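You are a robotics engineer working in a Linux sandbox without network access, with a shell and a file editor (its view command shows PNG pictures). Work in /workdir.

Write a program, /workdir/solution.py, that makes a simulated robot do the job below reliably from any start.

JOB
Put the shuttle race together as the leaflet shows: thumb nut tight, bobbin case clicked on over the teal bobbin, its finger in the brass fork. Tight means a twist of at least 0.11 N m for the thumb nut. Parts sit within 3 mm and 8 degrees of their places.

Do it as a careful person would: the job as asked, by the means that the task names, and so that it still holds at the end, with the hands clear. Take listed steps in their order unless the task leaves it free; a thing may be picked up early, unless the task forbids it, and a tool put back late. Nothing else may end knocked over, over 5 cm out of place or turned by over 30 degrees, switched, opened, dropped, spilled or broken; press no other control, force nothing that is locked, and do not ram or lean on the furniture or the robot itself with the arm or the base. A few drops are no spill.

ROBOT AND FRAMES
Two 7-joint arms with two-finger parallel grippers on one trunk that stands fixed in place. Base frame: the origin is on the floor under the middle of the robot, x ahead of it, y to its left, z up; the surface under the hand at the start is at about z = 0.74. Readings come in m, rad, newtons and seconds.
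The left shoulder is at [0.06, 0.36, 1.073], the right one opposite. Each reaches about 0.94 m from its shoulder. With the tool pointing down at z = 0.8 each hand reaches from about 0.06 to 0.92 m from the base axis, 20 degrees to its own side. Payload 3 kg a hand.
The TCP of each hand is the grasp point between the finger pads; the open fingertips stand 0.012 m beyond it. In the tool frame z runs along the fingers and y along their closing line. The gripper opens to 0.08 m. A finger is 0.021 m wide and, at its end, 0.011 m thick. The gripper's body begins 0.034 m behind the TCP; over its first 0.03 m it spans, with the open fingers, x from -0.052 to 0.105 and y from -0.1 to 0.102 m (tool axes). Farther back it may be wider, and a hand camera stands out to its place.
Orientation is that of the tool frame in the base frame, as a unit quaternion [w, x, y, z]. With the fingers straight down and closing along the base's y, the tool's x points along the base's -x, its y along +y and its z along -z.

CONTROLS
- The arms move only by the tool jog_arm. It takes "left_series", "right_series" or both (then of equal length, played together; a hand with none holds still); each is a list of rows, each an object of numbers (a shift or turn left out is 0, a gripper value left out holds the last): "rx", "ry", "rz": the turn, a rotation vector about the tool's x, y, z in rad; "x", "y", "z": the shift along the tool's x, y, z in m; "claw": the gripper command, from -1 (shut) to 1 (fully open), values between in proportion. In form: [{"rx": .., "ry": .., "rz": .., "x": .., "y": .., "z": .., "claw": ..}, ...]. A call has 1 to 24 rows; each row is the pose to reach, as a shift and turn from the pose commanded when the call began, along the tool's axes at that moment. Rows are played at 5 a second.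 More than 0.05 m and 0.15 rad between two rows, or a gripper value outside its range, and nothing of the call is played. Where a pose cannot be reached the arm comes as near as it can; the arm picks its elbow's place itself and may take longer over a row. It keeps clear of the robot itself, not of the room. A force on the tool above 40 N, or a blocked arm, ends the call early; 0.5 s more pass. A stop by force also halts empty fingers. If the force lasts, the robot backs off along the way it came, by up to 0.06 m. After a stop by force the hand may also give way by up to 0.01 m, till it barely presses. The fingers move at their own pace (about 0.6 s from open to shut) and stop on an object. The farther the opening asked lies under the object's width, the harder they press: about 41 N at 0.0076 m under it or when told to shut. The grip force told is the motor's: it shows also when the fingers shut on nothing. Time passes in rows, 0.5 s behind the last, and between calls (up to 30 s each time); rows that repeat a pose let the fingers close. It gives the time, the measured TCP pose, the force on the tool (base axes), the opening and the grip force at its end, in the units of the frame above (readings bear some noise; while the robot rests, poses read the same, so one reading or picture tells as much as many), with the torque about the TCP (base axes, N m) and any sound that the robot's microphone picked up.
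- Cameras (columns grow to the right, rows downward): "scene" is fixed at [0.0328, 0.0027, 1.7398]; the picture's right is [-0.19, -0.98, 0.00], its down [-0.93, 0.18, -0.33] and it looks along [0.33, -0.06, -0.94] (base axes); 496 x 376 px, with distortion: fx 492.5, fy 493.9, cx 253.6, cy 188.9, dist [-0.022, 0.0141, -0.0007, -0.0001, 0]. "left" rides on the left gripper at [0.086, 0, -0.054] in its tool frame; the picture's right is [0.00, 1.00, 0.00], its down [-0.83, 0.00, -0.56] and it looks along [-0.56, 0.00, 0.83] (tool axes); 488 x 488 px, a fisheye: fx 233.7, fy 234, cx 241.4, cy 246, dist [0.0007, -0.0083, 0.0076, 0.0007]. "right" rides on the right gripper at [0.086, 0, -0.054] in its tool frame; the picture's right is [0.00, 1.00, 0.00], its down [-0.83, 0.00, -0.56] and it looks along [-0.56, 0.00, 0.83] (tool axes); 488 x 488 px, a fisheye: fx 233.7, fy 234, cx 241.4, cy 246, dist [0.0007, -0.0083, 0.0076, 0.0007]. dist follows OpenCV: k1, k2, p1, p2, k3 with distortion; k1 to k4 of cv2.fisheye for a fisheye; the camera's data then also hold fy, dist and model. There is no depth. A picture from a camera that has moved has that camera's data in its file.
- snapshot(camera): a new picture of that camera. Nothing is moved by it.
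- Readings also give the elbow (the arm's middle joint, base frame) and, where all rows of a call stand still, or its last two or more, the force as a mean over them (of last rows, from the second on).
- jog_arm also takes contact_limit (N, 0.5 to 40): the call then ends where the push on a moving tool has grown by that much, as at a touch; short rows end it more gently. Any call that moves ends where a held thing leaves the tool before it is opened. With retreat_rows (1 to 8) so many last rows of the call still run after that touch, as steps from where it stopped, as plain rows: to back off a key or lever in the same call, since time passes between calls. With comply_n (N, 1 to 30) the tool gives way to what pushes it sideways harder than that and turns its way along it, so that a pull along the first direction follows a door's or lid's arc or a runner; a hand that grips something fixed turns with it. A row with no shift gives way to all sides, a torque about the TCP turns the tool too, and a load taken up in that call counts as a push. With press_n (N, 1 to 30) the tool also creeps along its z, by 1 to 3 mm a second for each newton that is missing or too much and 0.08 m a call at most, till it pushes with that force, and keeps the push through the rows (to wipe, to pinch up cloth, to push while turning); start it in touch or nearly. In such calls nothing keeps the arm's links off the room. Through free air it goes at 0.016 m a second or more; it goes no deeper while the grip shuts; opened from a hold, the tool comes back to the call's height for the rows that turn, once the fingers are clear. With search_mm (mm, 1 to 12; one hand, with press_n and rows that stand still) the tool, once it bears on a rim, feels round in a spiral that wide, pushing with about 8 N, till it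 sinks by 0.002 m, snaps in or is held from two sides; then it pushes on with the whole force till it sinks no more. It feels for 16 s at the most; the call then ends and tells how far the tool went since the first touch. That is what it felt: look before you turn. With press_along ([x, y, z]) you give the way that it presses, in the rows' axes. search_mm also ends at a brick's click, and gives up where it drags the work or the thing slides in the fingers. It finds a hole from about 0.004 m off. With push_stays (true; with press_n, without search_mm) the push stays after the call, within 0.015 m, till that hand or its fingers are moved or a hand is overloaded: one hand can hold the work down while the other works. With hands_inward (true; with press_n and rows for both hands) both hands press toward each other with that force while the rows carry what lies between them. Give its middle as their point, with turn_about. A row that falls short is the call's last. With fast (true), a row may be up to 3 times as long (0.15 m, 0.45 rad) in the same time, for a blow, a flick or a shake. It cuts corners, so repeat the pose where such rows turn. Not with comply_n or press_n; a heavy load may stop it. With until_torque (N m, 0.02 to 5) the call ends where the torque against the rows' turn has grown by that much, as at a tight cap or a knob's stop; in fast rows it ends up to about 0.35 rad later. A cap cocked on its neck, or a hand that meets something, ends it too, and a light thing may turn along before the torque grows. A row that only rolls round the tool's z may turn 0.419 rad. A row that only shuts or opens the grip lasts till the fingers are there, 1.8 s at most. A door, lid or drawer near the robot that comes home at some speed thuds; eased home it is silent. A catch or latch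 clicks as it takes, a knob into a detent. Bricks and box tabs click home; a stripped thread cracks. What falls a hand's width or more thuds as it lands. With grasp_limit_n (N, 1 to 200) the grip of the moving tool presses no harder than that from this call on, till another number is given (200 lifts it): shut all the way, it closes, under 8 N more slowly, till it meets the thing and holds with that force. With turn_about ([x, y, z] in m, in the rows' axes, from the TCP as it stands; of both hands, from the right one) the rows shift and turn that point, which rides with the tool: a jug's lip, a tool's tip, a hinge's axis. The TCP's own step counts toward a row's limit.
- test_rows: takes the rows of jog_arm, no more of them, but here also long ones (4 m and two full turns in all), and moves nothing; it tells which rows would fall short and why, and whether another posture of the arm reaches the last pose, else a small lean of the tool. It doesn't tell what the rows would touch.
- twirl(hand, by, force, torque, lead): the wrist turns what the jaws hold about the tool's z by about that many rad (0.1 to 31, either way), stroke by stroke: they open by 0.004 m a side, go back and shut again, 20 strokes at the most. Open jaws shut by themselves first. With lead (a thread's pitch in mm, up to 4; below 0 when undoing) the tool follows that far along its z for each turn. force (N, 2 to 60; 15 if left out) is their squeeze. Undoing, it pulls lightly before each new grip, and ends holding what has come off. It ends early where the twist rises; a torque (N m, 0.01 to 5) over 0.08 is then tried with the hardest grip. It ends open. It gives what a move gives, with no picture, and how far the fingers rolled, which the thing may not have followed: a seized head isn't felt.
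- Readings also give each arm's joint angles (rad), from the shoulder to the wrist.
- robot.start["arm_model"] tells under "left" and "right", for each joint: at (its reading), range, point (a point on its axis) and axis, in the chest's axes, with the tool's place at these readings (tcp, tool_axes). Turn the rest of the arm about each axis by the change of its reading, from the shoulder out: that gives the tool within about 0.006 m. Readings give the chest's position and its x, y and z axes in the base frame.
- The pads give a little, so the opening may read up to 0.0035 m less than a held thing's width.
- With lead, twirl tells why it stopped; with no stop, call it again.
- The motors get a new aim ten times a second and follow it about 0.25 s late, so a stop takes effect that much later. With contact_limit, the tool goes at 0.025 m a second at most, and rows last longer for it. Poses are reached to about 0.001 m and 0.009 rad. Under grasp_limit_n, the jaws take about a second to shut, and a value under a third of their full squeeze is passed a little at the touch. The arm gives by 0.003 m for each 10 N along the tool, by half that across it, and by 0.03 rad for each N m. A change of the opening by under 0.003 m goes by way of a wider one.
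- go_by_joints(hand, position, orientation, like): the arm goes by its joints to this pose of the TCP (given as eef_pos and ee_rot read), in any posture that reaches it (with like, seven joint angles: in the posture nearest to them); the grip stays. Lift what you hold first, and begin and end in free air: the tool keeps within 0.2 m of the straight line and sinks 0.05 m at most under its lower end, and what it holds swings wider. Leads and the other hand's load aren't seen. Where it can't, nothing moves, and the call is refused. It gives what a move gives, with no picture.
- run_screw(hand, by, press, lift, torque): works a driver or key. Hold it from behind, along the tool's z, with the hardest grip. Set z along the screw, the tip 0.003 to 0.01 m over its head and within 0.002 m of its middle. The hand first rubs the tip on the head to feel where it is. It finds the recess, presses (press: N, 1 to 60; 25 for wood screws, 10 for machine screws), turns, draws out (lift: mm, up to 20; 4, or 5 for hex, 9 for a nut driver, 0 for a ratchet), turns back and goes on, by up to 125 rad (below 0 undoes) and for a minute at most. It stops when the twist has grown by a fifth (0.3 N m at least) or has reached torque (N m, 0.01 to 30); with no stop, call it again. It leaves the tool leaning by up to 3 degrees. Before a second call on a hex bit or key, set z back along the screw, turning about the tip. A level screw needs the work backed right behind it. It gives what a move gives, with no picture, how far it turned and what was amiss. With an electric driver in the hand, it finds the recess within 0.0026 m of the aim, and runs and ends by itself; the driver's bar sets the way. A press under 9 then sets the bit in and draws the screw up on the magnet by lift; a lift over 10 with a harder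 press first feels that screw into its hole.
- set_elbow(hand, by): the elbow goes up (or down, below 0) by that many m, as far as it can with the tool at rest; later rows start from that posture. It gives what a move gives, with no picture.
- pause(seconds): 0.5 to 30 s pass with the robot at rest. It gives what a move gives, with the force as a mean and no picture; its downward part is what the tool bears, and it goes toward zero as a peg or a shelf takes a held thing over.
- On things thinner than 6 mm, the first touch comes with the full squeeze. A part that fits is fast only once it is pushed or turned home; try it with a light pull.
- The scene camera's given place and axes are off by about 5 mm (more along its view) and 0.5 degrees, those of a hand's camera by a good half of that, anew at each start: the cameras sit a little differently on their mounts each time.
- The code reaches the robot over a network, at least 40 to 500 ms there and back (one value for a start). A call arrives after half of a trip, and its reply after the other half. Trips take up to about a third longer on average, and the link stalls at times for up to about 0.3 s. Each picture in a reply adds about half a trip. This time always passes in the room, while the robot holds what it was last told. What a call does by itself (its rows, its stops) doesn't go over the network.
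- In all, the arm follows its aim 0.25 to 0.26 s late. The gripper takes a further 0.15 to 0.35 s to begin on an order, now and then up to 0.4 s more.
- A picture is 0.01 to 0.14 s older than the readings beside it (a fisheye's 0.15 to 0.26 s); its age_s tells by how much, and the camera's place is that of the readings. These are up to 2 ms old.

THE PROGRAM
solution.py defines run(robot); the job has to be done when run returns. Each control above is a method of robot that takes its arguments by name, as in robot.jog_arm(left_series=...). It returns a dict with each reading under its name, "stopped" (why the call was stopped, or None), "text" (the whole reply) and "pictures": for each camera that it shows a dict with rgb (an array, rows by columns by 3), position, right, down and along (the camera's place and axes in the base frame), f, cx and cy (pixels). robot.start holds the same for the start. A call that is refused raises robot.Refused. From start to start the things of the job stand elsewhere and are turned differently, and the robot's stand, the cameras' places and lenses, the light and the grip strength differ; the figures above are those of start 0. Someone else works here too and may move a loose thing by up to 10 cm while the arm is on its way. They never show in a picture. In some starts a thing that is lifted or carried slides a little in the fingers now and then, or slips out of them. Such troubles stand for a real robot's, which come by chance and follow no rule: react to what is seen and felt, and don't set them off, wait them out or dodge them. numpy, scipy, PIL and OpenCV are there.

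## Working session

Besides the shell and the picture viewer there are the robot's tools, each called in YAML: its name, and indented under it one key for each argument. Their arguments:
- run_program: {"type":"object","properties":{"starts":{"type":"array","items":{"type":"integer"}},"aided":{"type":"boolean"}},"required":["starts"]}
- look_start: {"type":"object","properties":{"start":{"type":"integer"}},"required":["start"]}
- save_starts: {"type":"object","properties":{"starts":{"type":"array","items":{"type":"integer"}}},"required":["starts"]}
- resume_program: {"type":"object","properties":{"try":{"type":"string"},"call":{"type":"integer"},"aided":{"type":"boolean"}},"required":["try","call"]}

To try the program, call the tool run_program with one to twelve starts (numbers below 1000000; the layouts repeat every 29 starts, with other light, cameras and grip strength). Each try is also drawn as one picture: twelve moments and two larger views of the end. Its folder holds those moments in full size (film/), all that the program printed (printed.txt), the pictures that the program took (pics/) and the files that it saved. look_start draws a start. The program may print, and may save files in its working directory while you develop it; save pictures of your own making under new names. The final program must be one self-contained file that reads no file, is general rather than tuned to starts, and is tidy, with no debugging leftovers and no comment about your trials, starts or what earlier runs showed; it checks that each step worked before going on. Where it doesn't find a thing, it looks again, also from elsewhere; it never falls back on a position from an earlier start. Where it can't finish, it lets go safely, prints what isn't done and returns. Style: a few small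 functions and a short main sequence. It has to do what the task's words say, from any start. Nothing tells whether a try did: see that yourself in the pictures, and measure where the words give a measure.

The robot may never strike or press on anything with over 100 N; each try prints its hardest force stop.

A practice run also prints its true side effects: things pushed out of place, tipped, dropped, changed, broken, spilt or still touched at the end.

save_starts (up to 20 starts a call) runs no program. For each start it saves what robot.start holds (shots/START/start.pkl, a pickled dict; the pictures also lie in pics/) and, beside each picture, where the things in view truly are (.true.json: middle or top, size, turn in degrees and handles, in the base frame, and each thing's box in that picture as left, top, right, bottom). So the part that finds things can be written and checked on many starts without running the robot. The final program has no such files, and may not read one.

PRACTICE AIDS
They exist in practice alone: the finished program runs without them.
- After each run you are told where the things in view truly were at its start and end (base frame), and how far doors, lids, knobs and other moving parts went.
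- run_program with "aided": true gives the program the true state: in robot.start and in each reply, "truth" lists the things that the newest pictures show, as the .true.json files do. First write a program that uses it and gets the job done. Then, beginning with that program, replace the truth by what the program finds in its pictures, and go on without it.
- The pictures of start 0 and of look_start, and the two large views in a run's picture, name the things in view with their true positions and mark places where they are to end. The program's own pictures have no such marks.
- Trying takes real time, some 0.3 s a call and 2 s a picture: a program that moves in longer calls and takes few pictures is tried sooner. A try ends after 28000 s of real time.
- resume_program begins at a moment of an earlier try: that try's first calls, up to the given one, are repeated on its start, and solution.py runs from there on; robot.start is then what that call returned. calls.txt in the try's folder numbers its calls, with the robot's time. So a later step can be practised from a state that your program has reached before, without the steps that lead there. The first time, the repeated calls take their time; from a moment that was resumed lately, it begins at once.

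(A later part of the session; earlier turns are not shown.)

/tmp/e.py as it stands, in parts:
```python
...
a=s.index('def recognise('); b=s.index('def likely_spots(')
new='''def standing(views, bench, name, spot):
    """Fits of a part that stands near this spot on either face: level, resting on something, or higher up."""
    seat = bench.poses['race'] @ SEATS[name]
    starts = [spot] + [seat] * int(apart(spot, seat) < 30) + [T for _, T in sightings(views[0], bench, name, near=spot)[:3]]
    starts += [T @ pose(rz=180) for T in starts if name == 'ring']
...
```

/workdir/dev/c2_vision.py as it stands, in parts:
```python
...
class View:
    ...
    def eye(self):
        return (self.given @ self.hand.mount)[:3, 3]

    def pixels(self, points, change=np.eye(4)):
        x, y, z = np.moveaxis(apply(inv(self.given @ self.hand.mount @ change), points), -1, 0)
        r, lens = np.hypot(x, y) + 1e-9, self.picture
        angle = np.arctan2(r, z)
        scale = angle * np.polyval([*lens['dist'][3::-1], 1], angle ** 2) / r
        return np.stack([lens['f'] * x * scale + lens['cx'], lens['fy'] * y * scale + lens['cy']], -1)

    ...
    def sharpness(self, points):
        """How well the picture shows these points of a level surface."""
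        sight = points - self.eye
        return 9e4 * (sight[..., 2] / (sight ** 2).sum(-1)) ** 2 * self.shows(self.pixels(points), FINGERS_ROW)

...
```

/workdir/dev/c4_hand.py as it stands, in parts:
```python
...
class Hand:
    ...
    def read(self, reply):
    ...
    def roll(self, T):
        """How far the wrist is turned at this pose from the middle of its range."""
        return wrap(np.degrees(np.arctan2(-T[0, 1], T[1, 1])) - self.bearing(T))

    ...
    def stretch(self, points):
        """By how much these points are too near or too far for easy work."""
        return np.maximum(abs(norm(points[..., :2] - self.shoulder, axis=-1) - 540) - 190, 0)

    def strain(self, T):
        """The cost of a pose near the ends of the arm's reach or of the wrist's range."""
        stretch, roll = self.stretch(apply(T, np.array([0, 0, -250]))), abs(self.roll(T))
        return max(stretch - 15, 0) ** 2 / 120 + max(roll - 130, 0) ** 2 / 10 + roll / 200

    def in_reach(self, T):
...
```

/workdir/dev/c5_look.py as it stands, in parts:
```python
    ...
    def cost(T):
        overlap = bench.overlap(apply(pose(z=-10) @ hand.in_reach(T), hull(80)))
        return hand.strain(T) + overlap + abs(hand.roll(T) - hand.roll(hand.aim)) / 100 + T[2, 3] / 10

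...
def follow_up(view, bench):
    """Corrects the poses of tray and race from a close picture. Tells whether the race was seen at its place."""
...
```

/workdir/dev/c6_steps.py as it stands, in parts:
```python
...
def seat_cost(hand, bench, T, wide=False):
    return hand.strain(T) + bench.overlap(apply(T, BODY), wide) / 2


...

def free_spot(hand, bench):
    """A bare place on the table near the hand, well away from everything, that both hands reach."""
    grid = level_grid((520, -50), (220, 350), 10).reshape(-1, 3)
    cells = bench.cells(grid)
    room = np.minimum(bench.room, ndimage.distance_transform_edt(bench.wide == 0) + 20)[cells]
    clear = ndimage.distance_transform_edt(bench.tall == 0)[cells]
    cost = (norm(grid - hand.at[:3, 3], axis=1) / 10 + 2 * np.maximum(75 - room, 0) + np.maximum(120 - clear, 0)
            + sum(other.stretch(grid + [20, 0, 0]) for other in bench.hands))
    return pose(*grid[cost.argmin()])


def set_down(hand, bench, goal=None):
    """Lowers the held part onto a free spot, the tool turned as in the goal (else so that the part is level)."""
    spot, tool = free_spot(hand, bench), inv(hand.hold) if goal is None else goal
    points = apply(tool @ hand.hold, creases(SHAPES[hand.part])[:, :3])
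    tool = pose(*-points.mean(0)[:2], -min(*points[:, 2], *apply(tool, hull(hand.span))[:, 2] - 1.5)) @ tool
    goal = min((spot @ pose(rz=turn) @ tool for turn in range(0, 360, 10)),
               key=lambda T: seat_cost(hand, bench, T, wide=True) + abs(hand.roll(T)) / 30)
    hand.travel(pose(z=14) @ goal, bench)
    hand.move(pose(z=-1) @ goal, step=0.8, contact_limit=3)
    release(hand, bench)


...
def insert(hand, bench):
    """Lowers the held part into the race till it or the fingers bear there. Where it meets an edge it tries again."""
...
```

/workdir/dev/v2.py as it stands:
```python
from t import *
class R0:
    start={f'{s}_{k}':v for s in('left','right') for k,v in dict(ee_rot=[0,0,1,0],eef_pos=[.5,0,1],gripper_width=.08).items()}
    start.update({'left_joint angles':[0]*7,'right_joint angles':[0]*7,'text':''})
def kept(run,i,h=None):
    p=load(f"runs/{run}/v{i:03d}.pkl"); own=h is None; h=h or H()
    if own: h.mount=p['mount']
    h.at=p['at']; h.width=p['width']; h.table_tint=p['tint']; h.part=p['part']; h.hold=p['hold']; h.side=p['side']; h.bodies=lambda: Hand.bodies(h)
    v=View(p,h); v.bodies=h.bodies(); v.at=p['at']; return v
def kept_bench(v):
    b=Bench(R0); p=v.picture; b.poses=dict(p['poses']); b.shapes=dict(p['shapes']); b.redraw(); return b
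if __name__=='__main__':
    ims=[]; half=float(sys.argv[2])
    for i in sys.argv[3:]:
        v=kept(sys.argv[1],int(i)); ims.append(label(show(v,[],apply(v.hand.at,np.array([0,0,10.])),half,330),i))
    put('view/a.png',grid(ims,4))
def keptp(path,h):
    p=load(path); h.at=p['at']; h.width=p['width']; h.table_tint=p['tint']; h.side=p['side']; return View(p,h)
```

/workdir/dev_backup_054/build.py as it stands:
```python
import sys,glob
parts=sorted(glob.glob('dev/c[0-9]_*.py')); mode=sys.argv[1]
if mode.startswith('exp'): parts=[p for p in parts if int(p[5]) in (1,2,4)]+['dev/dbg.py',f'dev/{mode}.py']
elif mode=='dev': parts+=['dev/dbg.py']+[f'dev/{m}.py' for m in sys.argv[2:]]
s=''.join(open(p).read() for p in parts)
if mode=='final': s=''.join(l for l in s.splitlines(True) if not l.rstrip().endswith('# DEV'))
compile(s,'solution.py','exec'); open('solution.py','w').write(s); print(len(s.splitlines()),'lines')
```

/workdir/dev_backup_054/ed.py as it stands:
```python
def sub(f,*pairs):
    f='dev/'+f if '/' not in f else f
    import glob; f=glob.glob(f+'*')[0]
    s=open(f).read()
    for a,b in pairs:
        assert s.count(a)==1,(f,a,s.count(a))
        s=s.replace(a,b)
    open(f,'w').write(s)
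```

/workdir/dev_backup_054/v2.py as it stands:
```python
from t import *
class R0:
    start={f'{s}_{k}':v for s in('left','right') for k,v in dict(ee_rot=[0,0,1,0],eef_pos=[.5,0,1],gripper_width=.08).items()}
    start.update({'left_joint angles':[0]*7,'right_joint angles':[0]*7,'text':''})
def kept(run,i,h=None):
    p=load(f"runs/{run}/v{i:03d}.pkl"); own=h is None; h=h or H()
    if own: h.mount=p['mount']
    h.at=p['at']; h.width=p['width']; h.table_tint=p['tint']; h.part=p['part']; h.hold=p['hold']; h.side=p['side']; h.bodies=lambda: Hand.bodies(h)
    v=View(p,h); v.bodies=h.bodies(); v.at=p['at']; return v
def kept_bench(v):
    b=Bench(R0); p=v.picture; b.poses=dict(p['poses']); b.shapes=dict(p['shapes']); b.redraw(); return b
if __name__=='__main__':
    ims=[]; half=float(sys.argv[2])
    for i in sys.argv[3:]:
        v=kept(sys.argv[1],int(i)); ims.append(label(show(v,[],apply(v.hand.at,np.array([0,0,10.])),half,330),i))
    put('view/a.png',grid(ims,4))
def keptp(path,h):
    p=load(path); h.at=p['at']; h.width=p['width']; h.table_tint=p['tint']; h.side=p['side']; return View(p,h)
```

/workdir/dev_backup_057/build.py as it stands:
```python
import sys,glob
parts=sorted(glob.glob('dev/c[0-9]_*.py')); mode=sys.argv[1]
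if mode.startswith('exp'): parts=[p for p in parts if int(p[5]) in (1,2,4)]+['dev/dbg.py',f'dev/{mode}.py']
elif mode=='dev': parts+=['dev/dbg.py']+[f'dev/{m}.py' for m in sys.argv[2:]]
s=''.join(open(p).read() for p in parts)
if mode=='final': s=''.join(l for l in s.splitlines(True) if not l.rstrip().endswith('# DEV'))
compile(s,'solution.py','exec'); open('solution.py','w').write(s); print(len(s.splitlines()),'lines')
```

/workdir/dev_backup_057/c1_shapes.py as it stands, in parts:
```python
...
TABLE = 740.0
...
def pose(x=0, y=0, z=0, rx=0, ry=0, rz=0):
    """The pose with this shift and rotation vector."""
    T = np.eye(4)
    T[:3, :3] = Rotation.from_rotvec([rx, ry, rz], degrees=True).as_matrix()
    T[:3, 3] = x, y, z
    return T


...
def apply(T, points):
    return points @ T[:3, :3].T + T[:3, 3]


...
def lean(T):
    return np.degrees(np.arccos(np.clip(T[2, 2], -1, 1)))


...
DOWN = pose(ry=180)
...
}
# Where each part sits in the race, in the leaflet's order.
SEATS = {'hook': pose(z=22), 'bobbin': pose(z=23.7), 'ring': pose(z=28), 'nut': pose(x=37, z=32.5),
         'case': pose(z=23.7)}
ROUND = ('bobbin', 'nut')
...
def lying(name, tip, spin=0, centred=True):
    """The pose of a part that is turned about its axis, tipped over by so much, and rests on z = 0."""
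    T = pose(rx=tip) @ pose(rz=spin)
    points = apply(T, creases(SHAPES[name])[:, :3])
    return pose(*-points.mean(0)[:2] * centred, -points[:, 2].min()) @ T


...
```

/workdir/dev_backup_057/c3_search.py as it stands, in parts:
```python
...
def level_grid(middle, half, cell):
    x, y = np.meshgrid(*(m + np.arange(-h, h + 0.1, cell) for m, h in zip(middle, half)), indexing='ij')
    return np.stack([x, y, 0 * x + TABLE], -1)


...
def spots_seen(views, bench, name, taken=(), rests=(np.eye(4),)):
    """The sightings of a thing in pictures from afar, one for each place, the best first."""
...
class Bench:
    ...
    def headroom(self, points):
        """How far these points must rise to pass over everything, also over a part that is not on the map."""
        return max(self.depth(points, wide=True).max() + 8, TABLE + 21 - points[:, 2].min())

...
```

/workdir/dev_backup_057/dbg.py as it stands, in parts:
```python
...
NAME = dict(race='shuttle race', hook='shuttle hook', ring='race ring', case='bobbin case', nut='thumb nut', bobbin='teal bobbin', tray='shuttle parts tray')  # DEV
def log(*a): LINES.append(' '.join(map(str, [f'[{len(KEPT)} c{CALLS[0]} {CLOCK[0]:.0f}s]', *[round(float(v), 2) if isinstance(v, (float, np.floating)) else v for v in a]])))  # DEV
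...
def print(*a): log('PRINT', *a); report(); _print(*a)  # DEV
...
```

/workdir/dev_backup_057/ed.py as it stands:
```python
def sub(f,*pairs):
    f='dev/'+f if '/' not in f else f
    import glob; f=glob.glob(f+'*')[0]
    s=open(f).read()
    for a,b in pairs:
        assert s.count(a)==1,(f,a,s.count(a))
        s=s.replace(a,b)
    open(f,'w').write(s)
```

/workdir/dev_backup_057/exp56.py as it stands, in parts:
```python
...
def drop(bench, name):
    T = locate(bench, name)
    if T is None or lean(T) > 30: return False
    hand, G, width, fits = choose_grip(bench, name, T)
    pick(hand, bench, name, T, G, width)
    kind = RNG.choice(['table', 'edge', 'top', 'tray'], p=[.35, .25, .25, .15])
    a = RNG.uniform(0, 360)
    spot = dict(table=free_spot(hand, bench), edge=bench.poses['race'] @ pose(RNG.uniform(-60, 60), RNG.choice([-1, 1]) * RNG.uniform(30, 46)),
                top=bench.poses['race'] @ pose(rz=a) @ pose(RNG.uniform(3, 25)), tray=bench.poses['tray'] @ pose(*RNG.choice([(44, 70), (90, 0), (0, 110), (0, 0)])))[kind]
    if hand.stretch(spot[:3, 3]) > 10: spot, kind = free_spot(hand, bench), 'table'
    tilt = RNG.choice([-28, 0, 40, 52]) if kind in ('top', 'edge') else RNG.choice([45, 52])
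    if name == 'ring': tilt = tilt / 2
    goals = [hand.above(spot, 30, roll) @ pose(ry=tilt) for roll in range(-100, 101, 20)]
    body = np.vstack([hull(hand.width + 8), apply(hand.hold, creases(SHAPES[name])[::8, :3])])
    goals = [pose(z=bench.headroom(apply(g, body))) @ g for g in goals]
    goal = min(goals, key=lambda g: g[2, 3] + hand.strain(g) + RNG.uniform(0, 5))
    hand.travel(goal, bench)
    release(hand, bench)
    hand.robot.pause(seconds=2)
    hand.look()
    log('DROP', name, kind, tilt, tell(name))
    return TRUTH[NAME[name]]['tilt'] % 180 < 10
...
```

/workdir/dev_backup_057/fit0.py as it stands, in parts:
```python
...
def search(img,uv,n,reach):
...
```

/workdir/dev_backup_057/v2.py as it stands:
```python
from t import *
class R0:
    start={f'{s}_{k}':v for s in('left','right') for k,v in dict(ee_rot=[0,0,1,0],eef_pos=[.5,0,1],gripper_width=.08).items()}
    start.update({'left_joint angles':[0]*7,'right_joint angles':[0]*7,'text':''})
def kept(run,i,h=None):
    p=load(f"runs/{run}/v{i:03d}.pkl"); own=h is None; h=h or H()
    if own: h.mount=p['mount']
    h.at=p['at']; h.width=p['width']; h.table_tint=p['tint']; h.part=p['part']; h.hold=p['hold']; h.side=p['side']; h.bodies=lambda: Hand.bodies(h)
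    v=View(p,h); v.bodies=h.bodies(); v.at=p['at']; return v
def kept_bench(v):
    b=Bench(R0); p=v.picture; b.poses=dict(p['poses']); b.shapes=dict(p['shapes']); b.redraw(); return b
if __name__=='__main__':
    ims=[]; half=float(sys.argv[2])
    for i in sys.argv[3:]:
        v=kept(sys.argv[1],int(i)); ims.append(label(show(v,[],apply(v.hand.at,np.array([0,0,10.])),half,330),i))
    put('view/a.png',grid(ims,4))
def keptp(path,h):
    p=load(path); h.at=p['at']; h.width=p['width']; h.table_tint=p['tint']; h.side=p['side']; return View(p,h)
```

```bash
cd /workdir; python3 - <<'E'
import sys; sys.path.insert(0,'dev')
from ed import sub
sub('c1',("""# Where each part sits in the race, in the leaflet's order.
SEATS = {'hook': pose(z=22), 'bobbin': pose(z=23.7), 'ring': pose(z=28), 'nut': pose(x=37, z=32.5),
         'case': pose(z=23.7)}""","""# Where each part sits in the race, in the leaflet's order. The case keeps off the hook's wall.
SEATS = {'hook': pose(z=22), 'bobbin': pose(z=23.7), 'ring': pose(z=28), 'nut': pose(x=37, z=32.5),
         'case': pose(y=-0.4, z=23.7)}"""))
sub('c3',("wide=True).max() + 8, TABLE","wide=True).max() + 11, TABLE"))
sub('c4',('''        stretch, roll = self.stretch(apply(T, np.array([0, 0, -250]))), abs(self.roll(T))
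        return max(stretch - 15, 0) ** 2 / 120 + max(roll - 130, 0) ** 2 / 10 + roll / 200
''','''        stretch, roll, out = self.stretch(apply(T, np.array([0, 0, -250]))), abs(self.roll(T)), T[:2, 3] - self.shoulder
        excess = np.maximum([stretch - 15, roll - 130, T[:2, 2] @ out / norm(out) - 0.15], 0)
        return excess ** 2 @ [1 / 120, 1 / 10, 150] + roll / 200
'''),("The cost of a pose near the ends of the arm's reach or of the wrist's range.","The cost of a pose near the ends of the arm's reach or the wrist's roll, or with the fingers tilted outward."))
sub('c6',('''def free_spot(hand, bench):
    """A bare place on the table near the hand, well away from everything, that both hands reach."""
    grid = level_grid((520, -50), (220, 350), 10).reshape(-1, 3)''','''def free_spots(hand, bench):
    """Bare places on the table near the hand, well away from everything, that both hands reach, as (cost, pose)."""
    grid = level_grid((520, -50), (220, 350), 20).reshape(-1, 3)'''),
("    return pose(*grid[cost.argmin()])\n","    return [(cost[i], pose(*grid[i])) for i in cost.argsort()[:40]]\n"),
('''def set_down(hand, bench, goal=None):
    """Lowers the held part onto a free spot, the tool turned as in the goal (else so that the part is level)."""
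    spot, tool = free_spot(hand, bench), inv(hand.hold) if goal is None else goal
''','''def set_down(hand, bench, tool=None):
    """Lowers the held part onto a free spot. Unless its tilt is given, the tool levels a part that is about upright."""
    if tool is None:
        tool = inv(hand.hold) if lean(hand.hold) > 145 else DOWN
'''),
('''    goal = min((spot @ pose(rz=turn) @ tool for turn in range(0, 360, 10)),
               key=lambda T: seat_cost(hand, bench, T, wide=True) + abs(hand.roll(T)) / 30)
''','''    ways = [(cost, spot @ pose(rz=turn) @ tool) for cost, spot in free_spots(hand, bench) for turn in range(0, 360, 15)]
    _, goal = min(ways, key=lambda way: way[0] + seat_cost(hand, bench, way[1], wide=True) + abs(hand.roll(way[1])) / 30)
'''))
s=open('dev/exp56.py').read().replace("free_spot(hand, bench)","free_spots(hand, bench)[0][1]"); open('dev/exp56.py','w').write(s)
E
python3 dev/build.py dev exp56
```

```text
1347 lines
```

run_program:
  starts: [20,34,44,63,70,75]
  aided: true

```text
start 20: the program ran to its end; ended at 1037 s after 540 calls; force stops 0; side effects: none; picture: runs/060_start20/film.png
truly, at the start (base frame, m): shuttle race middle [0.477, 0.112, 0.761], turned 99.0 degrees; shuttle hook middle [0.548, -0.144, 0.749], turned -12.0 degrees; teal bobbin middle [0.315, -0.093, 0.746], turned 18.0 degrees; race ring middle [0.455, -0.038, 0.76], turned 68.0 degrees; thumb nut middle [0.47, -0.178, 0.754], turned 87.0 degrees; bobbin case middle [0.3, -0.041, 0.749], turned -164.0 degrees; leaflet middle [0.707, 0.05, 0.873], turned -85.0 degrees; green long-sleeved top middle [0.653, -0.353, 0.769]; yellow t-shirt middle [0.656, 0.45, 0.777]; shuttle parts tray middle [0.432, -0.108, 0.747], turned -93.0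 degrees
truly, at the end (base frame, m): shuttle race middle [0.502, 0.169, 0.761], turned 100.0 degrees; shuttle hook middle [0.499, 0.168, 0.771], turned 98.0 degrees; teal bobbin middle [0.502, 0.169, 0.77], turned 23.0 degrees; race ring middle [0.502, 0.169, 0.774], turned 100.0 degrees; thumb nut middle [0.495, 0.206, 0.786], turned -67.0 degrees; bobbin case middle [0.496, 0.168, 0.773], turned 102.0 degrees; leaflet middle [0.707, 0.05, 0.873], turned -85.0 degrees; shuttle parts tray middle [0.432, -0.108, 0.747], turned -93.0 degrees; yellow t-shirt middle [0.656, 0.45, 0.777]
Looking again: stopped in row 8 (right hand): the held thing left the tool; the commanded pose is now the measured one.
Looking again: the case is no longer there.

start 34: the program ran to its end; ended at 934 s after 346 calls; force stops 0; side effects: none; picture: runs/060_start34/film.png
truly, at the start (base frame, m): shuttle race middle [0.421, 0.14, 0.761], turned -153.0 degrees; shuttle hook middle [0.589, -0.216, 0.749], turned 126.0 degrees; teal bobbin middle [0.527, -0.339, 0.746], turned -35.0 degrees; race ring middle [0.545, -0.123, 0.759], turned 151.0 degrees; thumb nut middle [0.352, -0.036, 0.748], turned -69.0 degrees; bobbin case middle [0.571, 0.13, 0.749], turned -43.0 degrees; shuttle parts tray middle [0.475, -0.21, 0.747], turned -90.0 degrees; leaflet middle [0.744, -0.084, 0.873], turned -92.0 degrees; yellow t-shirt middle [0.706, 0.349, 0.777]; green long-sleeved top middle [0.703, -0.453, 0.769]
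truly, at the end (base frame, m): shuttle race middle [0.372, 0.157, 0.761], turned -150.0 degrees; shuttle hook middle [0.529, -0.05, 0.753], turned 115.0 degrees; race ring middle [0.545, -0.123, 0.759], turned 151.0 degrees; thumb nut middle [0.352, -0.036, 0.748], turned -69.0 degrees; bobbin case middle [0.571, 0.13, 0.749], turned -43.0 degrees; leaflet middle [0.744, -0.084, 0.873], turned -92.0 degrees; yellow t-shirt middle [0.706, 0.349, 0.777]; shuttle parts tray middle [0.475, -0.21, 0.747], turned -90.0 degrees

start 44: the program ran to its end; ended at 1017 s after 525 calls; force stops 0; side effects: none; picture: runs/060_start44/film.png
truly, at the start (base frame, m): shuttle race middle [0.531, 0.155, 0.761], turned 43.0 degrees; shuttle hook middle [0.505, -0.06, 0.755], turned 50.0 degrees; teal bobbin middle [0.717, -0.062, 0.746], turned -139.0 degrees; race ring middle [0.475, -0.18, 0.753], turned -84.0 degrees; thumb nut middle [0.651, 0.133, 0.748], turned -171.0 degrees; bobbin case middle [0.656, -0.186, 0.749], turned -46.0 degrees; shuttle parts tray middle [0.575, -0.06, 0.747], turned -90.0 degrees; yellow t-shirt middle [0.806, 0.499, 0.777]; green long-sleeved top middle [0.803, -0.303, 0.769]; leaflet middle [0.868, 0.161, 0.873], turned -86.0 degrees
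truly, at the end (base frame, m): shuttle race middle [0.531, 0.155, 0.761], turned 43.0 degrees; shuttle hook middle [0.528, 0.158, 0.771], turned 45.0 degrees; race ring middle [0.53, 0.155, 0.774], turned 43.0 degrees; thumb nut middle [0.558, 0.181, 0.786], turned 155.0 degrees; bobbin case middle [0.526, 0.16, 0.773], turned 43.0 degrees; shuttle parts tray middle [0.575, -0.06, 0.747], turned -90.0 degrees; leaflet middle [0.868, 0.161, 0.873], turned -86.0 degrees; pouch middle [0.677, 0.075, 0.459], turned -90.0 degrees; yellow case middle [0.75, 0.075, 0.459], turned -90.0 degrees; order tray middle [0.755, 0.075, 0.45], turned -90.0 degrees; folded blue t-shirt middle [0.75, 0.335, 0.476], turned -89.0 degrees
truly, parts that move: mailer left front ear turns from 90 (shut) to 0 (open) degrees: -0 at the start, -0 to -0 on the way, -0 at the end; mailer left inner wall turns from 90 (shut) to 0 (open) degrees: 0 at the start, 0 to 0 on the way, 0 at the end; mailer left outer wall turns from 90 (shut) to 0 (open) degrees: -0 at the start, -0 to -0 on the way, -0 at the end; mailer front wall turns from 90 (shut) to 0 (open) degrees: 0 at the start, 0 to 0 on the way, 0 at the end; mailer right front ear turns from 90 (shut) to 0 (open) degrees: -0 at the start, -0 to -0 on the way, -0 at the end; mailer right outer wall turns from 90 (shut) to 0 (open) degrees: -0 at the start, -0 to -0 on the way, -0 at the end
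Looking again: a finger met something beside the bobbin.

start 63: the program ran to its end; ended at 1479 s after 655 calls; force stops 0; side effects: none; picture: runs/060_start63/film.png
truly, at the start (base frame, m): shuttle race middle [0.421, 0.14, 0.761], turned -153.0 degrees; shuttle hook middle [0.589, -0.216, 0.749], turned 126.0 degrees; teal bobbin middle [0.527, -0.339, 0.746], turned -35.0 degrees; race ring middle [0.545, -0.122, 0.759], turned 151.0 degrees; thumb nut middle [0.352, -0.036, 0.748], turned -69.0 degrees; bobbin case middle [0.571, 0.13, 0.749], turned -43.0 degrees; leaflet middle [0.744, -0.084, 0.873], turned -92.0 degrees; yellow t-shirt middle [0.706, 0.35, 0.777]; green long-sleeved top middle [0.703, -0.453, 0.769]; shuttle parts tray middle [0.475, -0.21, 0.747], turned -90.0 degrees
truly, at the end (base frame, m): shuttle race middle [0.421, 0.14, 0.761], turned -153.0 degrees; shuttle hook middle [0.422, 0.137, 0.771], turned -151.0 degrees; teal bobbin middle [0.42, 0.14, 0.77], turned -179.0 degrees; race ring middle [0.42, 0.14, 0.774], turned -153.0 degrees; thumb nut middle [0.388, 0.123, 0.786], turned -8.0 degrees; bobbin case middle [0.423, 0.134, 0.773], turned -153.0 degrees; yellow t-shirt middle [0.706, 0.35, 0.777]; shuttle parts tray middle [0.475, -0.21, 0.747], turned -90.0 degrees; leaflet middle [0.744, -0.084, 0.873], turned -92.0 degrees
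Looking again: the ring did not come up.
Looking again: the hand did not get where it was sent.

start 70: the program ran to its end; ended at 1539 s after 651 calls; force stops 0; side effects: none; picture: runs/060_start70/film.png
truly, at the start (base frame, m): shuttle race middle [0.632, 0.18, 0.761], turned 46.0 degrees; shuttle hook middle [0.705, -0.28, 0.749], turned -151.0 degrees; teal bobbin middle [0.493, 0.031, 0.746], turned 96.0 degrees; race ring middle [0.77, -0.013, 0.746], turned 92.0 degrees; thumb nut middle [0.516, -0.164, 0.748], turned -161.0 degrees; bobbin case middle [0.608, -0.293, 0.749], turned 98.0 degrees; shuttle parts tray middle [0.664, -0.088, 0.747], turned -67.0 degrees; green long-sleeved top middle [0.853, -0.353, 0.769]; leaflet middle [0.923, 0.09, 0.873], turned -89.0 degrees
truly, at the end (base frame, m): shuttle race middle [0.632, 0.18, 0.761], turned 46.0 degrees; shuttle hook middle [0.63, 0.181, 0.771], turned 46.0 degrees; race ring middle [0.633, 0.179, 0.774], turned 46.0 degrees; thumb nut middle [0.658, 0.206, 0.786], turned -120.0 degrees; bobbin case middle [0.628, 0.183, 0.773], turned 46.0 degrees; shuttle parts tray middle [0.664, -0.088, 0.747], turned -67.0 degrees; leaflet middle [0.923, 0.09, 0.873], turned -89.0 degrees; yellow t-shirt middle [0.856, 0.45, 0.777]

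start 75: the program ran to its end; ended at 1114 s after 549 calls; force stops 0; side effects: none; picture: runs/060_start75/film.png
truly, at the start (base frame, m): shuttle race middle [0.465, 0.223, 0.761], turned 105.0 degrees; shuttle hook middle [0.647, -0.133, 0.749], turned -108.0 degrees; teal bobbin middle [0.458, -0.059, 0.752], turned 116.0 degrees; race ring middle [0.5, 0.061, 0.746], turned -145.0 degrees; thumb nut middle [0.394, 0.07, 0.748], turned -12.0 degrees; bobbin case middle [0.547, -0.094, 0.755], turned -41.0 degrees; shuttle parts tray middle [0.525, -0.11, 0.747], turned -90.0 degrees; leaflet middle [0.802, 0.119, 0.873], turned -92.0 degrees; yellow t-shirt middle [0.756, 0.45, 0.777]; green long-sleeved top middle [0.753, -0.353, 0.769]
truly, at the end (base frame, m): shuttle race middle [0.464, 0.223, 0.761], turned 106.0 degrees; shuttle hook middle [0.461, 0.222, 0.771], turned 106.0 degrees; race ring middle [0.464, 0.224, 0.774], turned 106.0 degrees; thumb nut middle [0.454, 0.259, 0.786], turned -81.0 degrees; bobbin case middle [0.458, 0.221, 0.773], turned 104.0 degrees; shuttle parts tray middle [0.525, -0.11, 0.747], turned -90.0 degrees; leaflet middle [0.802, 0.119, 0.873], turned -92.0 degrees; yellow t-shirt middle [0.756, 0.45, 0.777]
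```

```bash
cd /workdir; for d in runs/060_*; do echo == $d; grep -E "DROP|RESULT|turn up|PRINT|  jog|unwind" $d/log.txt | sed "s/('true', array(//" | cut -c1-150; done
```

```text
== runs/060_start20
[20 c82 154s]   jog stopped in row 1 (left hand): the held thing left the tool; the commanded pose is now the measured one [-125.37  246.52 -131.01  -
[20 c82 154s] PRINT stopped in row 1 (left hand): the held thing left the tool; the commanded pose is now the measured one
[25 c108 202s] DROP hook top 40 [15.2,  7.5, 28. , -4. ]), 0)
[32 c139 259s] RESULT hook True 7 [-0.5, -0.6, 22. , -2. ]), 0)
[37 c164 327s] DROP bobbin top 0 [ 13.4, -14.8,  27. ,  -6. ]), 3)
[42 c190 377s] DROP bobbin edge 40 [ -7.1, -57.7,   0. , -59. ]), 180)
[49 c222 424s] RESULT bobbin True 7 [ -0.2,  -1. ,  24. , -77. ]), 180)
[54 c248 483s] DROP ring table 22.5 [ -63.3,  172.2,    0. , -131. ]), 0)
[58 c266 512s]   jog stopped in row 8 (right hand): the held thing left the tool; the commanded pose is now the measured one [-82.57  30.93  25.    -0
[58 c266 512s] PRINT Looking again: stopped in row 8 (right hand): the held thing left the tool; the commanded pose is now the measured one.
[65 c302 568s] RESULT ring True 11 [-0.2, -1. , 28. ,  0. ]), 0)
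[70 c325 618s] DROP nut top 0 [-32.5, -46.7,   0. ,  12. ]), 0)
[78 c362 684s] DROP nut top 52 [ 12.7, -18.8,  29. , 114. ]), 90)
[80 c368 690s] turn up nut 16.55 [  1.93   7.07  12.08 110.37  83.89 -54.45] 19.85 24.51 tilts 36.0 28.0
[91 c428 795s] RESULT nut True 13 [  37.7,    0.5,   38. , -167. ]), 0)
[96 c452 838s] DROP case tray 52 [-158.1,   95.6,    2. ,   67. ]), 61)
[98 c460 847s] turn up case 6.94 [ -6.28  -3.35  13.08 -43.68 171.74   1.1 ] 24.89 2.88 tilts 52.0 0.0
[99 c463 874s] PRINT Looking again: the case is no longer there.
[101 c471 883s] turn up case 7.79 [   0.07   -0.05   11.99 -158.03   82.6     4.81] 25.01 3.49 tilts 52.0 0.0
[114 c540 1036s] RESULT case True 18 [ 0.3,  0.3, 24. ,  2. ]), 0)
== runs/060_start34
[21 c89 177s] DROP hook table 52 [-36.2, 258.1, -11. , -95. ]), 122)
[87 c346 934s] RESULT hook False 66 [-36.2, 258.1, -11. , -95. ]), 122)
== runs/060_start44
[21 c82 165s] DROP hook table 45 [  25.8, -105.4,    0. ,   40. ]), 0)
[26 c105 201s] DROP hook edge 40 [-42.2, -63.9,   0. ,  55. ]), 0)
[33 c137 248s] RESULT hook True 7 [-0. ,  0.5, 22. ,  2. ]), 0)
[38 c163 318s] DROP bobbin table 45 [  -4.5, -114.8,   -3. ,  -40. ]), 90)
[40 c170 326s] turn up bobbin 16.07 [ -0.52   6.64   8.81  91.9  -87.65  55.09] 20.51 9.88 tilts 28.0 52.0
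[41 c175 340s] PRINT Looking again: a finger met something beside the bobbin.
[43 c182 348s] turn up bobbin 26.11 [ -0.61   8.81   2.43  90.11 -86.    56.7 ] 20.51 12.36 tilts 28.0 52.0
[52 c233 444s] RESULT bobbin True 14 [ -0.7,   0.7,  24. , -71. ]), 0)
[57 c258 505s] DROP ring edge 0.0 [-46.7, -61.8,  -4. , -11. ]), 13)
[68 c312 597s] RESULT ring True 11 [ 0.7,  0.7, 28. , -0. ]), 0)
[73 c337 639s] DROP nut table 45 [  6. , -90.4,  -3. , 161. ]), 90)
[75 c344 647s] turn up nut 12.67 [ -0.76   7.28  12.11  90.52  99.85 -44.42] 19.85 24.27 tilts 36.0 28.0
[84 c393 736s] RESULT nut True 11 [ 37.5,   0.6,  38. , 112. ]), 0)
[89 c420 798s] DROP case edge 52 [ 38.1,  52.3,   0. , -51. ]), 180)
[93 c437 825s] turn up case 31.56 [  -0.61   -2.09    1.67  -26.37  -18.98 -107.48] 25.13 100.19 tilts 28.0 52.0
[97 c462 891s] turn up case 18.47 [  -9.43   -2.01    2.26 -134.45  -14.13 -107.2 ] 25.14 25.13 tilts 14.0 52.0
[109 c525 1017s] RESULT case True 18 [-0.2,  1.3, 24. , -0. ]), 0)
== runs/060_start63
[21 c87 189s] DROP hook table 45 [ -7.3, 184.6,   0. ,  50. ]), 0)
[26 c111 228s] DROP hook table 45 [ 37.9, 194.4,   0. ,  85. ]), 0)
[33 c143 298s] RESULT hook True 7 [ 0.6, -0.6, 22. ,  2. ]), 0)
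[38 c168 346s] DROP bobbin tray 45 [ 36.5, 393.3,  11. , 126. ]), 0)
[43 c193 398s] DROP bobbin edge 52 [ 85.3, 108. ,   0. , -33. ]), 180)
[53 c237 472s] RESULT bobbin True 10 [  0.9,  -0.5,  24. , -26. ]), 180)
[58 c263 535s] DROP ring top 0.0 [ -45.2,   52.2,   -8. , -150. ]), 23)
[62 c283 571s] PRINT Looking again: the ring did not come up.
[69 c317 634s] RESULT ring True 11 [ 0.,  0., 28., -0.]), 0)
[74 c341 677s] DROP nut table 45 [ 42.2, 133.4,  -4. , 149. ]), 90)
[76 c347 684s] turn up nut 12.58 [ -0.78   7.27  12.12  90.34 100.04 -44.27] 19.86 24.21 tilts 36.0 28.0
[85 c395 776s] RESULT nut True 11 [ 37.1,   0.2,  38. , 145. ]), 0)
[90 c422 843s] DROP case edge -28 [  61.8, -111.8,    0. ,   -9. ]), 180)
[97 c448 897s] turn up case 31.29 [   1.87    3.01    1.76   53.3    30.35 -112.69] 25.13 101.04 tilts 52.0 28.0
[97 c450 907s]   jog  [ 32.13  -0.57 -24.15  -1.41  -5.7    1.36] {} at [302.1  214.7  811.   -55.29  20.73 129.21] [0.0, -0.2, -0.4]
[97 c450 907s] PRINT Looking again: the hand did not get where it was sent.
[97 c452 909s]   jog  [-0.  0. 30. -0.  0.  0.] {} at [302.1  214.7  811.   -55.29  20.73 129.21] [0.2, -0.1, 0.0]
[99 c459 918s] turn up case 33.32 [ -0.71   0.3   -4.65  35.72 -10.84 137.22] 25.31 99.26 tilts 28.0 52.0
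[132 c593 1321s] turn up case 21.33 [ -5.36   4.34  -0.94 101.25 -35.79 107.47] 25.08 41.41 tilts 0.0 52.0
[144 c655 1478s] RESULT case True 49 [ 0.9,  0.5, 24. , -0. ]), 0)
== runs/060_start70
[21 c87 209s] DROP hook table 52 [-93. , -45.7, -16. , -57. ]), 128)
[25 c103 256s] turn up hook 35.17 [ -4.83  12.66   5.49  78.9  -48.84  94.39] 39.53 48.21 tilts 28.0 52.0
[36 c166 394s] RESULT hook True 15 [-0. , -0.9, 22. , -1. ]), 0)
[41 c192 461s] DROP bobbin tray 52 [-107.8,  -97.1,    0. ,  -22. ]), 90)
[45 c208 491s] turn up bobbin 15.44 [  0.35   7.68  11.97  76.92 -82.58  58.78] 20.6 22.77 tilts 14.0 52.0
[55 c263 604s] RESULT bobbin True 14 [ -0. ,  -1.4,  24. , -59. ]), 0)
[60 c288 665s] DROP ring top 0.0 [  18. ,   57.7,   -4. , -120. ]), 22)
[67 c323 730s] RESULT ring True 7 [-0. , -1.4, 28. ,  0. ]), 0)
[72 c347 792s] DROP nut edge 52 [ -54.3,  128.2,    0. , -160. ]), 180)
[107 c479 1145s] turn up nut 35.07 [  1.42  -2.94  -0.84 -53.81  33.18 106.79] 19.8 98.51 tilts 52.0 28.0
[111 c504 1200s] turn up nut 13.25 [  3.01  -7.89  12.03 -61.99 -90.57 -47.62] 19.8 23.06 tilts 14.0 52.0
[120 c555 1303s] RESULT nut True 15 [  36.8,   -0.6,   38. , -166. ]), 0)
[125 c580 1369s] DROP case table 45 [-144.1,  -29.4,   -9. ,  102. ]), 90)
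[127 c588 1388s] turn up case 15.09 [ -6.67  -2.93   5.43 -26.59 123.56  13.6 ] 24.92 26.19 tilts 36.0 28.0
[139 c651 1538s] RESULT case True 14 [-0.6, -0.8, 24. ,  0. ]), 0)
== runs/060_start75
[21 c88 192s] DROP hook edge -28 [ -39.5, -131.9,    0. ,   -0. ]), 0)
[29 c126 272s] DROP hook table 45 [-118.1, -110.7,    0. ,  -37. ]), 0)
[40 c185 363s] RESULT hook True 11 [-0.1, -0.6, 22. ,  2. ]), 0)
[45 c212 413s] DROP bobbin edge 40 [-49.6, -22.9,  16. , 165. ]), 0)
[50 c235 456s] DROP bobbin table 45 [ -21.4, -160.9,    0. ,  -42. ]), 90)
[55 c253 484s] turn up bobbin 21.08 [  0.12   8.25   5.56  83.07  79.77 -62.25] 20.48 45.69 tilts 18.0 28.0
[64 c302 574s] RESULT bobbin True 14 [  -1. ,    0.3,   24. , -111. ]), 0)
[69 c326 625s] DROP ring table 22.5 [-109.2,  -59.8,    0. ,  177. ]), 0)
[76 c358 680s] RESULT ring True 7 [ 0.3,  1. , 28. , -0. ]), 0)
[81 c381 726s] DROP nut table 52 [-115.2,  -97.5,   -4. ,  -52. ]), 90)
[83 c389 735s] turn up nut 15.71 [  0.44   9.82   9.71 100.73  95.94 -46.2 ] 19.75 21.27 tilts 36.0 28.0
[92 c438 828s] RESULT nut True 11 [ 37.4,  -0.3,  38. , 173. ]), 0)
[97 c462 895s] DROP case edge 0 [ 39.6, -65.8,  -9. , 152. ]), 90)
[104 c487 968s] turn up case 15.55 [ -6.46  -3.2    5.39 -29.27 122.73  15.09] 24.82 26.54 tilts 36.0 28.0
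[116 c549 1114s] RESULT case True 19 [-0.5,  0.5, 24. , -2. ]), 0)
```

```bash
cd /workdir; grep -E "inspect" runs/060_start34/log.txt | cut -c1-170 | sed -n 2,30p; echo; grep -E "inspect|gripped|DROP" runs/060_start70/log.txt | awk -F'[[ ]' '$2>=72 && $2<=108' | cut -c1-170; echo; grep -E "inspect|gripped" runs/060_start63/log.txt | awk -F'[[ ]' '$2>=90 && $2<=133' | cut -c1-170
```

```text
[23 c95 184s] inspect right hook [(0.13, 0), (0.19, 124), (0.21, 124), (0.26, 121), (0.45, 123)] [  0.5   2.3  30.8  -1.1 123.1 122. ]
[25 c101 204s] inspect right hook [(0.41, 123), (0.41, 123), (0.41, 123), (0.41, 123), (0.41, 123)] [  0.6   2.4  31.3  -1.2 122.8 122. ]
[28 c113 233s] inspect right hook [(0.16, 0), (0.27, 167), (0.27, 167), (0.27, 167), (0.28, 160), (-0.86, 160)] [ 15.5 -77.1  32.4 140.8 159.6 122. ]
[30 c121 258s] inspect right hook [(0.27, 0), (0.29, 128), (0.29, 128), (0.3, 140), (0.31, 132), (-0.65, 132)] [ 29.7 181.7  25.5 -50.1 132.2 122. ]
[32 c129 282s] inspect right hook [(0.17, 0), (0.17, 0), (0.19, 3), (0.19, 4), (0.19, 4)] [-161.   205.7   34.2  -84.7    3.6  122. ]
[34 c137 310s] inspect right hook [(0.06, 0), (0.09, 123), (0.14, 120), (0.14, 120), (0.14, 120)] [  43.9 -170.7   23.3  -25.8  119.7  122. ]
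[36 c145 339s] inspect left hook [(0.19, 168), (0.19, 168), (0.21, 167), (0.21, 166), (0.21, 166)] [144.  126.1  28.7 -26.3 165.9 122. ]
[38 c153 365s] inspect left hook [(0.2, 2), (0.2, 2), (0.2, 2), (0.2, 2), (0.2, 2)] [-160.9  206.1   34.   -84.9    2.4  122. ]
[48 c193 447s] inspect right hook [(0.24, 170), (0.24, 170), (0.27, 169), (0.27, 170), (0.28, 170), (-0.86, 170)] [  9.8 -73.9  32.7 -54.9 170.4 122. ]
[50 c200 471s] inspect right hook [(0.17, 0), (0.17, 0), (0.17, 0), (0.17, 0), (0.17, 0)] [-136.7  241.2   25.3 -136.6    0.   122. ]
[52 c209 496s] inspect right hook [(0.28, 0), (0.28, 0), (0.28, 0), (0.28, 0), (0.28, 0), (-0.66, 0)] [ 33.9 176.5  11.  116.9   0.  122. ]
[54 c216 521s] inspect right hook [(0.18, 0), (0.18, 0), (0.19, 1), (0.19, 1), (0.19, 1)] [-187.3  162.9   25.8 -124.5    1.1  122. ]
[56 c226 559s] inspect left hook [(0.12, 0), (0.12, 14), (0.13, 17), (0.13, 17), (0.13, 17)] [136.6 177.9  17.8  63.2  16.8 122. ]
[58 c233 580s] inspect left hook [(0.01, 26), (0.11, 125), (0.13, 122), (0.17, 123), (0.32, 122)] [  0.1   2.9  32.2  -1.8 122.2 122. ]
[61 c244 606s] inspect left hook [(0.19, 161), (0.19, 161), (0.19, 161), (0.2, 155), (0.2, 155), (-0.81, 155)] [ 15.7 -75.5  36.9 141.  155.  122. ]
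[63 c250 632s] inspect left hook [(0.3, 4), (0.31, 170), (0.31, 170), (0.31, 170), (0.31, 170), (-0.65, 170)] [ 35.9 171.5  26.2 -60.  170.5 122. ]
[65 c257 665s] inspect left hook [(0.18, 0), (0.18, 0), (0.18, 0), (0.18, 0), (0.18, 0)] [150.8 178.6  11.   67.3   0.  122. ]
[67 c265 698s] inspect right hook [(0.07, 0), (0.07, 145), (0.12, 127), (0.16, 127), (0.16, 127)] [  44.7 -170.7   29.6    4.3  126.9  122. ]
[69 c273 724s] inspect right hook [(0.14, 163), (0.14, 163), (0.28, 166), (0.31, 166), (0.31, 166)] [-158.8  205.4   45.2  -56.8  165.9  122. ]
[79 c313 810s] inspect right hook [(0.19, 166), (0.2, 173), (0.24, 169), (0.26, 169), (0.27, 170), (-0.87, 170)] [ 10.4 -73.6  31.2 -38.2 169.7 122. ]
[81 c320 837s] inspect right hook [(0.27, 0), (0.27, 0), (0.3, 119), (0.3, 119), (0.3, 119), (-0.64, 119)] [ 31.5 181.4  22.6 -58.7 119.1 122. ]
[83 c328 864s] inspect right hook [(0.19, 0), (0.19, 0), (0.19, 0), (0.19, 1), (0.19, 7)] [-188.8  162.2   28.2 -136.8    7.2  122. ]
[85 c335 890s] inspect right hook [(0.16, 0), (0.16, 0), (0.16, 25), (0.16, 25), (0.16, 25)] [-117.9  201.7   32.7 -129.1   24.6  122. ]
[87 c346 934s] inspect left hook [(0.16, 0), (0.16, 90), (0.18, 89), (0.18, 88), (0.19, 89)] [157.  121.8  33.  -17.   88.5 122. ]

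[72 c347 792s] DROP nut edge 52 ('true', array([ -54.3,  128.2,    0. , -160. ]), 180)
[74 c354 802s] inspect left nut [(0.01, 81), (0.3, 59), (0.31, 66), (0.31, 47), (0.31, 47)] [113.1 -31.1  27.9   0.   46.7 180. ]
[77 c364 824s] inspect left nut [(0.22, 0), (0.32, 81), (0.39, 77), (0.39, 77), (0.39, 77)] [-14.7  47.2  12.5   0.   77.3 180. ]
[79 c371 841s] inspect left nut [(0.19, 0), (0.41, 93), (0.47, 94), (0.47, 94), (0.47, 94)] [-36.3  15.8  12.3  -0.   94.  180. ]
[81 c378 864s] inspect left nut [(0.35, 0), (0.41, 91), (0.41, 91), (0.41, 91), (0.41, 91)] [323.3 191.9  10.6  -0.   90.6 180. ]
[83 c387 892s] inspect left nut [(0.38, 82), (0.38, 84), (0.46, 83), (0.46, 83), (0.46, 83)] [324.  193.3   8.5  -0.   83.1 180. ]
[85 c394 915s] inspect left nut [(0.02, 0), (0.05, 91), (0.05, 91), (0.11, 97), (0.11, 97)] [ -19.3 -332.3   12.    -0.    97.1  180. ]
[87 c402 942s] inspect right nut [(0.22, 0), (0.27, 78), (0.27, 78), (0.33, 53), (0.33, 53)] [ -42.3 -618.4    5.2   -0.    53.2  180. ]
[89 c413 977s] inspect left nut [(0.34, 0), (0.42, 85), (0.42, 86), (0.42, 86), (0.42, 86)] [323.7 192.7   7.8  -0.   85.7 180. ]
[91 c421 1004s] inspect left nut [(0.38, 0), (0.38, 0), (0.44, 99), (0.46, 96), (0.46, 96)] [323.5 191.1  11.7  -0.   96.3 180. ]
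[93 c429 1031s] inspect left nut [(0.39, 89), (0.4, 88), (0.44, 85), (0.44, 85), (0.44, 85)] [323.6 192.8   8.4  -0.   85.1 180. ]
[95 c435 1049s] inspect left nut [(0.19, 0), (0.19, 0), (0.19, 0), (0.19, 0), (0.19, 0)] [165.1  25.3  32.5   0.    0.  180. ]
[105 c472 1136s] inspect left nut [(0.79, 179)] [  0.1   0.   15.7  -0.  179.4 180. ]
[107 c479 1145s] inspect left nut [(0.77, 179)] [  0.2   0.5  15.9  -0.  178.5 180. ]

[92 c429 852s] inspect right case [(0.17, 0), (0.17, 0), (0.17, 0), (0.18, 3), (0.18, 3)] [ 66.1 -68.5  15.9   6.2   3.2 180. ]
[95 c440 885s] inspect right case [(0.76, 179)] [  3.  -10.8  16.9   0.8 179.4 180. ]
[97 c448 897s] inspect right case [(0.68, 179)] [  3.3 -11.   17.9   0.7 178.8 180. ]
[99 c459 918s] inspect right case [(0.71, 179)] [  3.4 -11.1  17.7   1.2 178.5 180. ]
[101 c469 940s] gripped case short 0.18 width 23.6 25.31 17.1
[103 c483 967s] inspect right case [(0.25, 5), (0.41, 91), (0.41, 91), (0.41, 91), (0.41, 91)] [ 0.3 -5.3 17.7  2.7 91.4 90. ]
[106 c495 1004s] inspect right case [(0.25, 174), (0.25, 174), (0.28, 168), (0.28, 168), (0.29, 167)] [  12.  -145.4   57.8  -59.4  166.7   90. ]
[108 c503 1031s] inspect right case [(0.33, 0), (0.33, 0), (0.33, 0), (0.33, 0), (0.33, 0)] [  18.1 -145.    28.7  138.5    0.    90. ]
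[110 c511 1060s] inspect right case [(0.19, 0), (0.2, 19), (0.22, 19), (0.23, 11), (0.24, 15)] [-102.1 -174.6    8.4 -164.    14.7   90. ]
[112 c518 1087s] inspect right case [(0.02, 0), (0.02, 0), (0.02, 0), (0.02, 0), (0.02, 0)] [ 161.5 -158.9    5.  -123.1    0.    90. ]
[114 c525 1113s] inspect right case [(0.06, 0), (0.07, 89), (0.08, 18), (0.08, 15), (0.08, 15)] [ 179.  -495.2   10.1   65.2   14.5   90. ]
[116 c532 1138s] inspect right case [(0.1, 6), (0.12, 111), (0.13, 110), (0.13, 110), (0.13, 110)] [ 119.  -618.6   30.6  -28.8  109.8   90. ]
[118 c540 1169s] inspect right case [(0.07, 0), (0.11, 91), (0.11, 91), (0.12, 91), (0.12, 91)] [ 154.6 -404.7   21.4 -163.4   91.4   90. ]
[120 c546 1194s] inspect right case [(0.33, 0), (0.33, 0), (0.33, 0), (0.33, 0), (0.33, 0)] [  18.4 -145.    28.7  137.     0.    90. ]
[130 c586 1292s] inspect right case [(0.34, 0), (0.34, 0), (0.34, 0), (0.34, 0), (0.34, 0)] [  17.3 -145.1   28.7  133.9    0.    90. ]
[132 c593 1321s] inspect right case [(0.28, 0), (0.39, 92), (0.45, 93), (0.46, 93), (0.46, 93)] [-16.6   0.2  17.2   4.   93.4  90. ]
```

```bash
cd /workdir; cat dev/r7.py; cat dev/k7.py
```

```text
# show the best fits of an item, by class of lean
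from ds import *
import t
D=pickle.load(open('dev/ds.pkl','rb')); ims=[]
J=t.judge; ALL=[]
def spy(*a):
    r=J(*a); ALL.append(r); return r
t.judge=spy
for k in map(int,sys.argv[1:]):
    d=D[k]; name=d['name']; views,b,spot=item(d); ALL.clear(); t.recognise(views,b,name,spot)
    top=max(ALL,key=lambda r:r[0]); like=max([r for r in ALL if abs(lean(r[1])-d['tilt'])<14],key=lambda r:r[0],default=top)
    for m,T in top,like:
        for v in views: ims.append(label(show(v,[(SHAPES[name],T)],d['c'],28,300),f'{k} {m:.2f} l{lean(T):.0f} c{v.contrast(name,T):.2f}'))
put('view/a.png',grid(ims,4))
from v2 import *
ims=[]
for a in sys.argv[1:]:
    run,i,name=a.split(':'); i=int(i)
    for j in i-1,i:
        v=kept(run,j); tr=kept(run,i).picture['truth']; c=np.array(tr[NAME[name]]['centre'])*1000
        ims.append(label(show(v,[],c,35,250),f'{run[4:]} {j}'))
put('view/a.png',grid(ims,6))
```

```bash
cd /workdir; python3 dev/ds.py; python3 - <<'E'
import glob,re,numpy as np,pickle
from collections import defaultdict
W=defaultdict(list); Rr=defaultdict(list)
for f in sorted(glob.glob('runs/05[679]_*/log.txt')+glob.glob('runs/060*/log.txt')):
    for l in open(f):
        m=re.search(r'\[(\d+) .*inspect \w+ (\w+) (\[.*?\]) \[(.*?)\]',l)
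        if not m: continue
        S=eval(m[3]); e=np.array(m[4].split(),float)
        if len(e)<6: continue
        (W if np.hypot(*e[:2])>25 else Rr)[m[2]].append((S[-1][0],f[5:-8],m[1],int(e[5])))
for n in Rr: print(n,'wrong',sorted(W[n])[::-1][:5],'\n   right',sorted(Rr[n])[:9])
E
cat > dev/u5.py <<'E'
from v2 import *
run,i,name=sys.argv[1:4]; v=kept(run,int(i)); b=kept_bench(v); b.poses.pop(name,None); follow_up(v,b)
c=np.array(v.picture['truth'][NAME[name]]['centre'])*1000
im=v.picture['rgb'].copy(); im=cv2.resize(im,None,fx=2,fy=2,interpolation=cv2.INTER_CUBIC)
for k,(s,T) in enumerate(spots_seen([v],b,name,[],[np.eye(4)]+[lying(name,90)]*(name in ROUND))):
    p=(v.pixels(T[:3,3])*2).astype(int); cv2.circle(im,tuple(p.tolist()),22,(255,0,0),1); cv2.putText(im,f'{k} {s:.2f}',tuple((p+[22,0]).tolist()),0,.5,(255,0,0)); print(k,s,(T[:3,3]-c).round(),lean(T))
print('true px',v.pixels(c)*2,'sharp',v.sharpness(c))
put('view/a.png',im[:700])
E
python3 dev/u5.py 060_start70 75 nut
```

```text
2036 Counter({('case', 'up'): 268, ('hook', 'up'): 255, ('bobbin', 'up'): 250, ('nut', 'far'): 248, ('nut', 'up'): 238, ('ring', 'up'): 234, ('hook', 'far'): 137, ('bobbin', 'far'): 112, ('nut', 'tipped'): 67, ('case', 'far'): 64, ('case', 'tipped'): 60, ('ring', 'tipped'): 43, ('hook', 'tipped'): 38, ('bobbin', 'tipped'): 20, ('ring', 'far'): 2})
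hook wrong [(0.31, '060_start34', '69', 122), (0.3, '056_start5', '43', 90), (0.29, '056_start5', '61', 90), (0.29, '056_start5', '45', 90), (0.28, '056_start5', '65', 90)] 
   right [(0.13, '056_start13', '25', 128), (0.22, '056_start5', '59', 90), (0.25, '056_start13', '58', 128), (0.32, '060_start34', '58', 122), (0.33, '056_start5', '30', 90), (0.37, '056_start5', '83', 90), (0.39, '056_start13', '23', 128), (0.39, '056_start5', '32', 90), (0.41, '060_start34', '25', 122)]
bobbin wrong [(0.22, '060_start63', '45', 180), (0.07, '059_start146', '26', 0), (-0.0, '060_start75', '52', 90), (-0.61, '059_start146', '29', 0)] 
   right [(0.48, '057_start136', '30', 0), (0.5, '059_start146', '37', 90), (0.5, '059_start146', '46', 0), (0.52, '059_start151', '30', 0), (0.53, '059_start149', '30', 0), (0.54, '059_start152', '30', 0), (0.54, '059_start155', '37', 0), (0.55, '057_start133', '44', 0), (0.56, '057_start135', '32', 0)]
ring wrong [(0.11, '057_start136', '32', 0)] 
   right [(0.69, '060_start44', '59', 13), (0.69, '060_start63', '60', 23), (0.75, '059_start150', '41', 4), (0.77, '059_start151', '32', 4), (0.77, '060_start44', '54', 16), (0.78, '057_start136', '35', 0), (0.8, '060_start63', '55', 4), (0.81, '059_start149', '32', 7), (0.82, '056_start1', '60', 9)]
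nut wrong [(0.47, '060_start70', '79', 180), (0.46, '060_start70', '91', 180), (0.46, '060_start70', '83', 180), (0.44, '060_start70', '93', 180), (0.42, '060_start70', '89', 180)] 
   right [(0.56, '056_start20', '87', 73), (0.56, '059_start145', '55', 180), (0.62, '056_start1', '72', 73), (0.62, '059_start145', '61', 73), (0.63, '060_start70', '111', 90), (0.65, '057_start136', '47', 0), (0.65, '059_start146', '60', 0), (0.65, '059_start146', '65', 0), (0.66, '056_start20', '102', 0)]
case wrong [(0.57, '056_start20', '130', 90), (0.46, '056_start20', '132', 90), (0.39, '060_start75', '101', 90), (0.38, '056_start20', '135', 90), (0.37, '059_start146', '87', 0)] 
   right [(0.41, '060_start63', '103', 90), (0.45, '056_start20', '125', 90), (0.46, '060_start63', '132', 90), (0.51, '060_start20', '101', 61), (0.52, '060_start20', '98', 61), (0.56, '060_start75', '104', 90), (0.57, '059_start151', '52', 90), (0.58, '056_start20', '138', 90), (0.58, '056_start20', '142', 0)]
0 0.8681967 [3. 8. 2.] 89.99999999999999
1 0.5741634 [298. 144.   2.] 89.99999999999999
true px [303.9  369.32] sharp 0.8244305432013731
```

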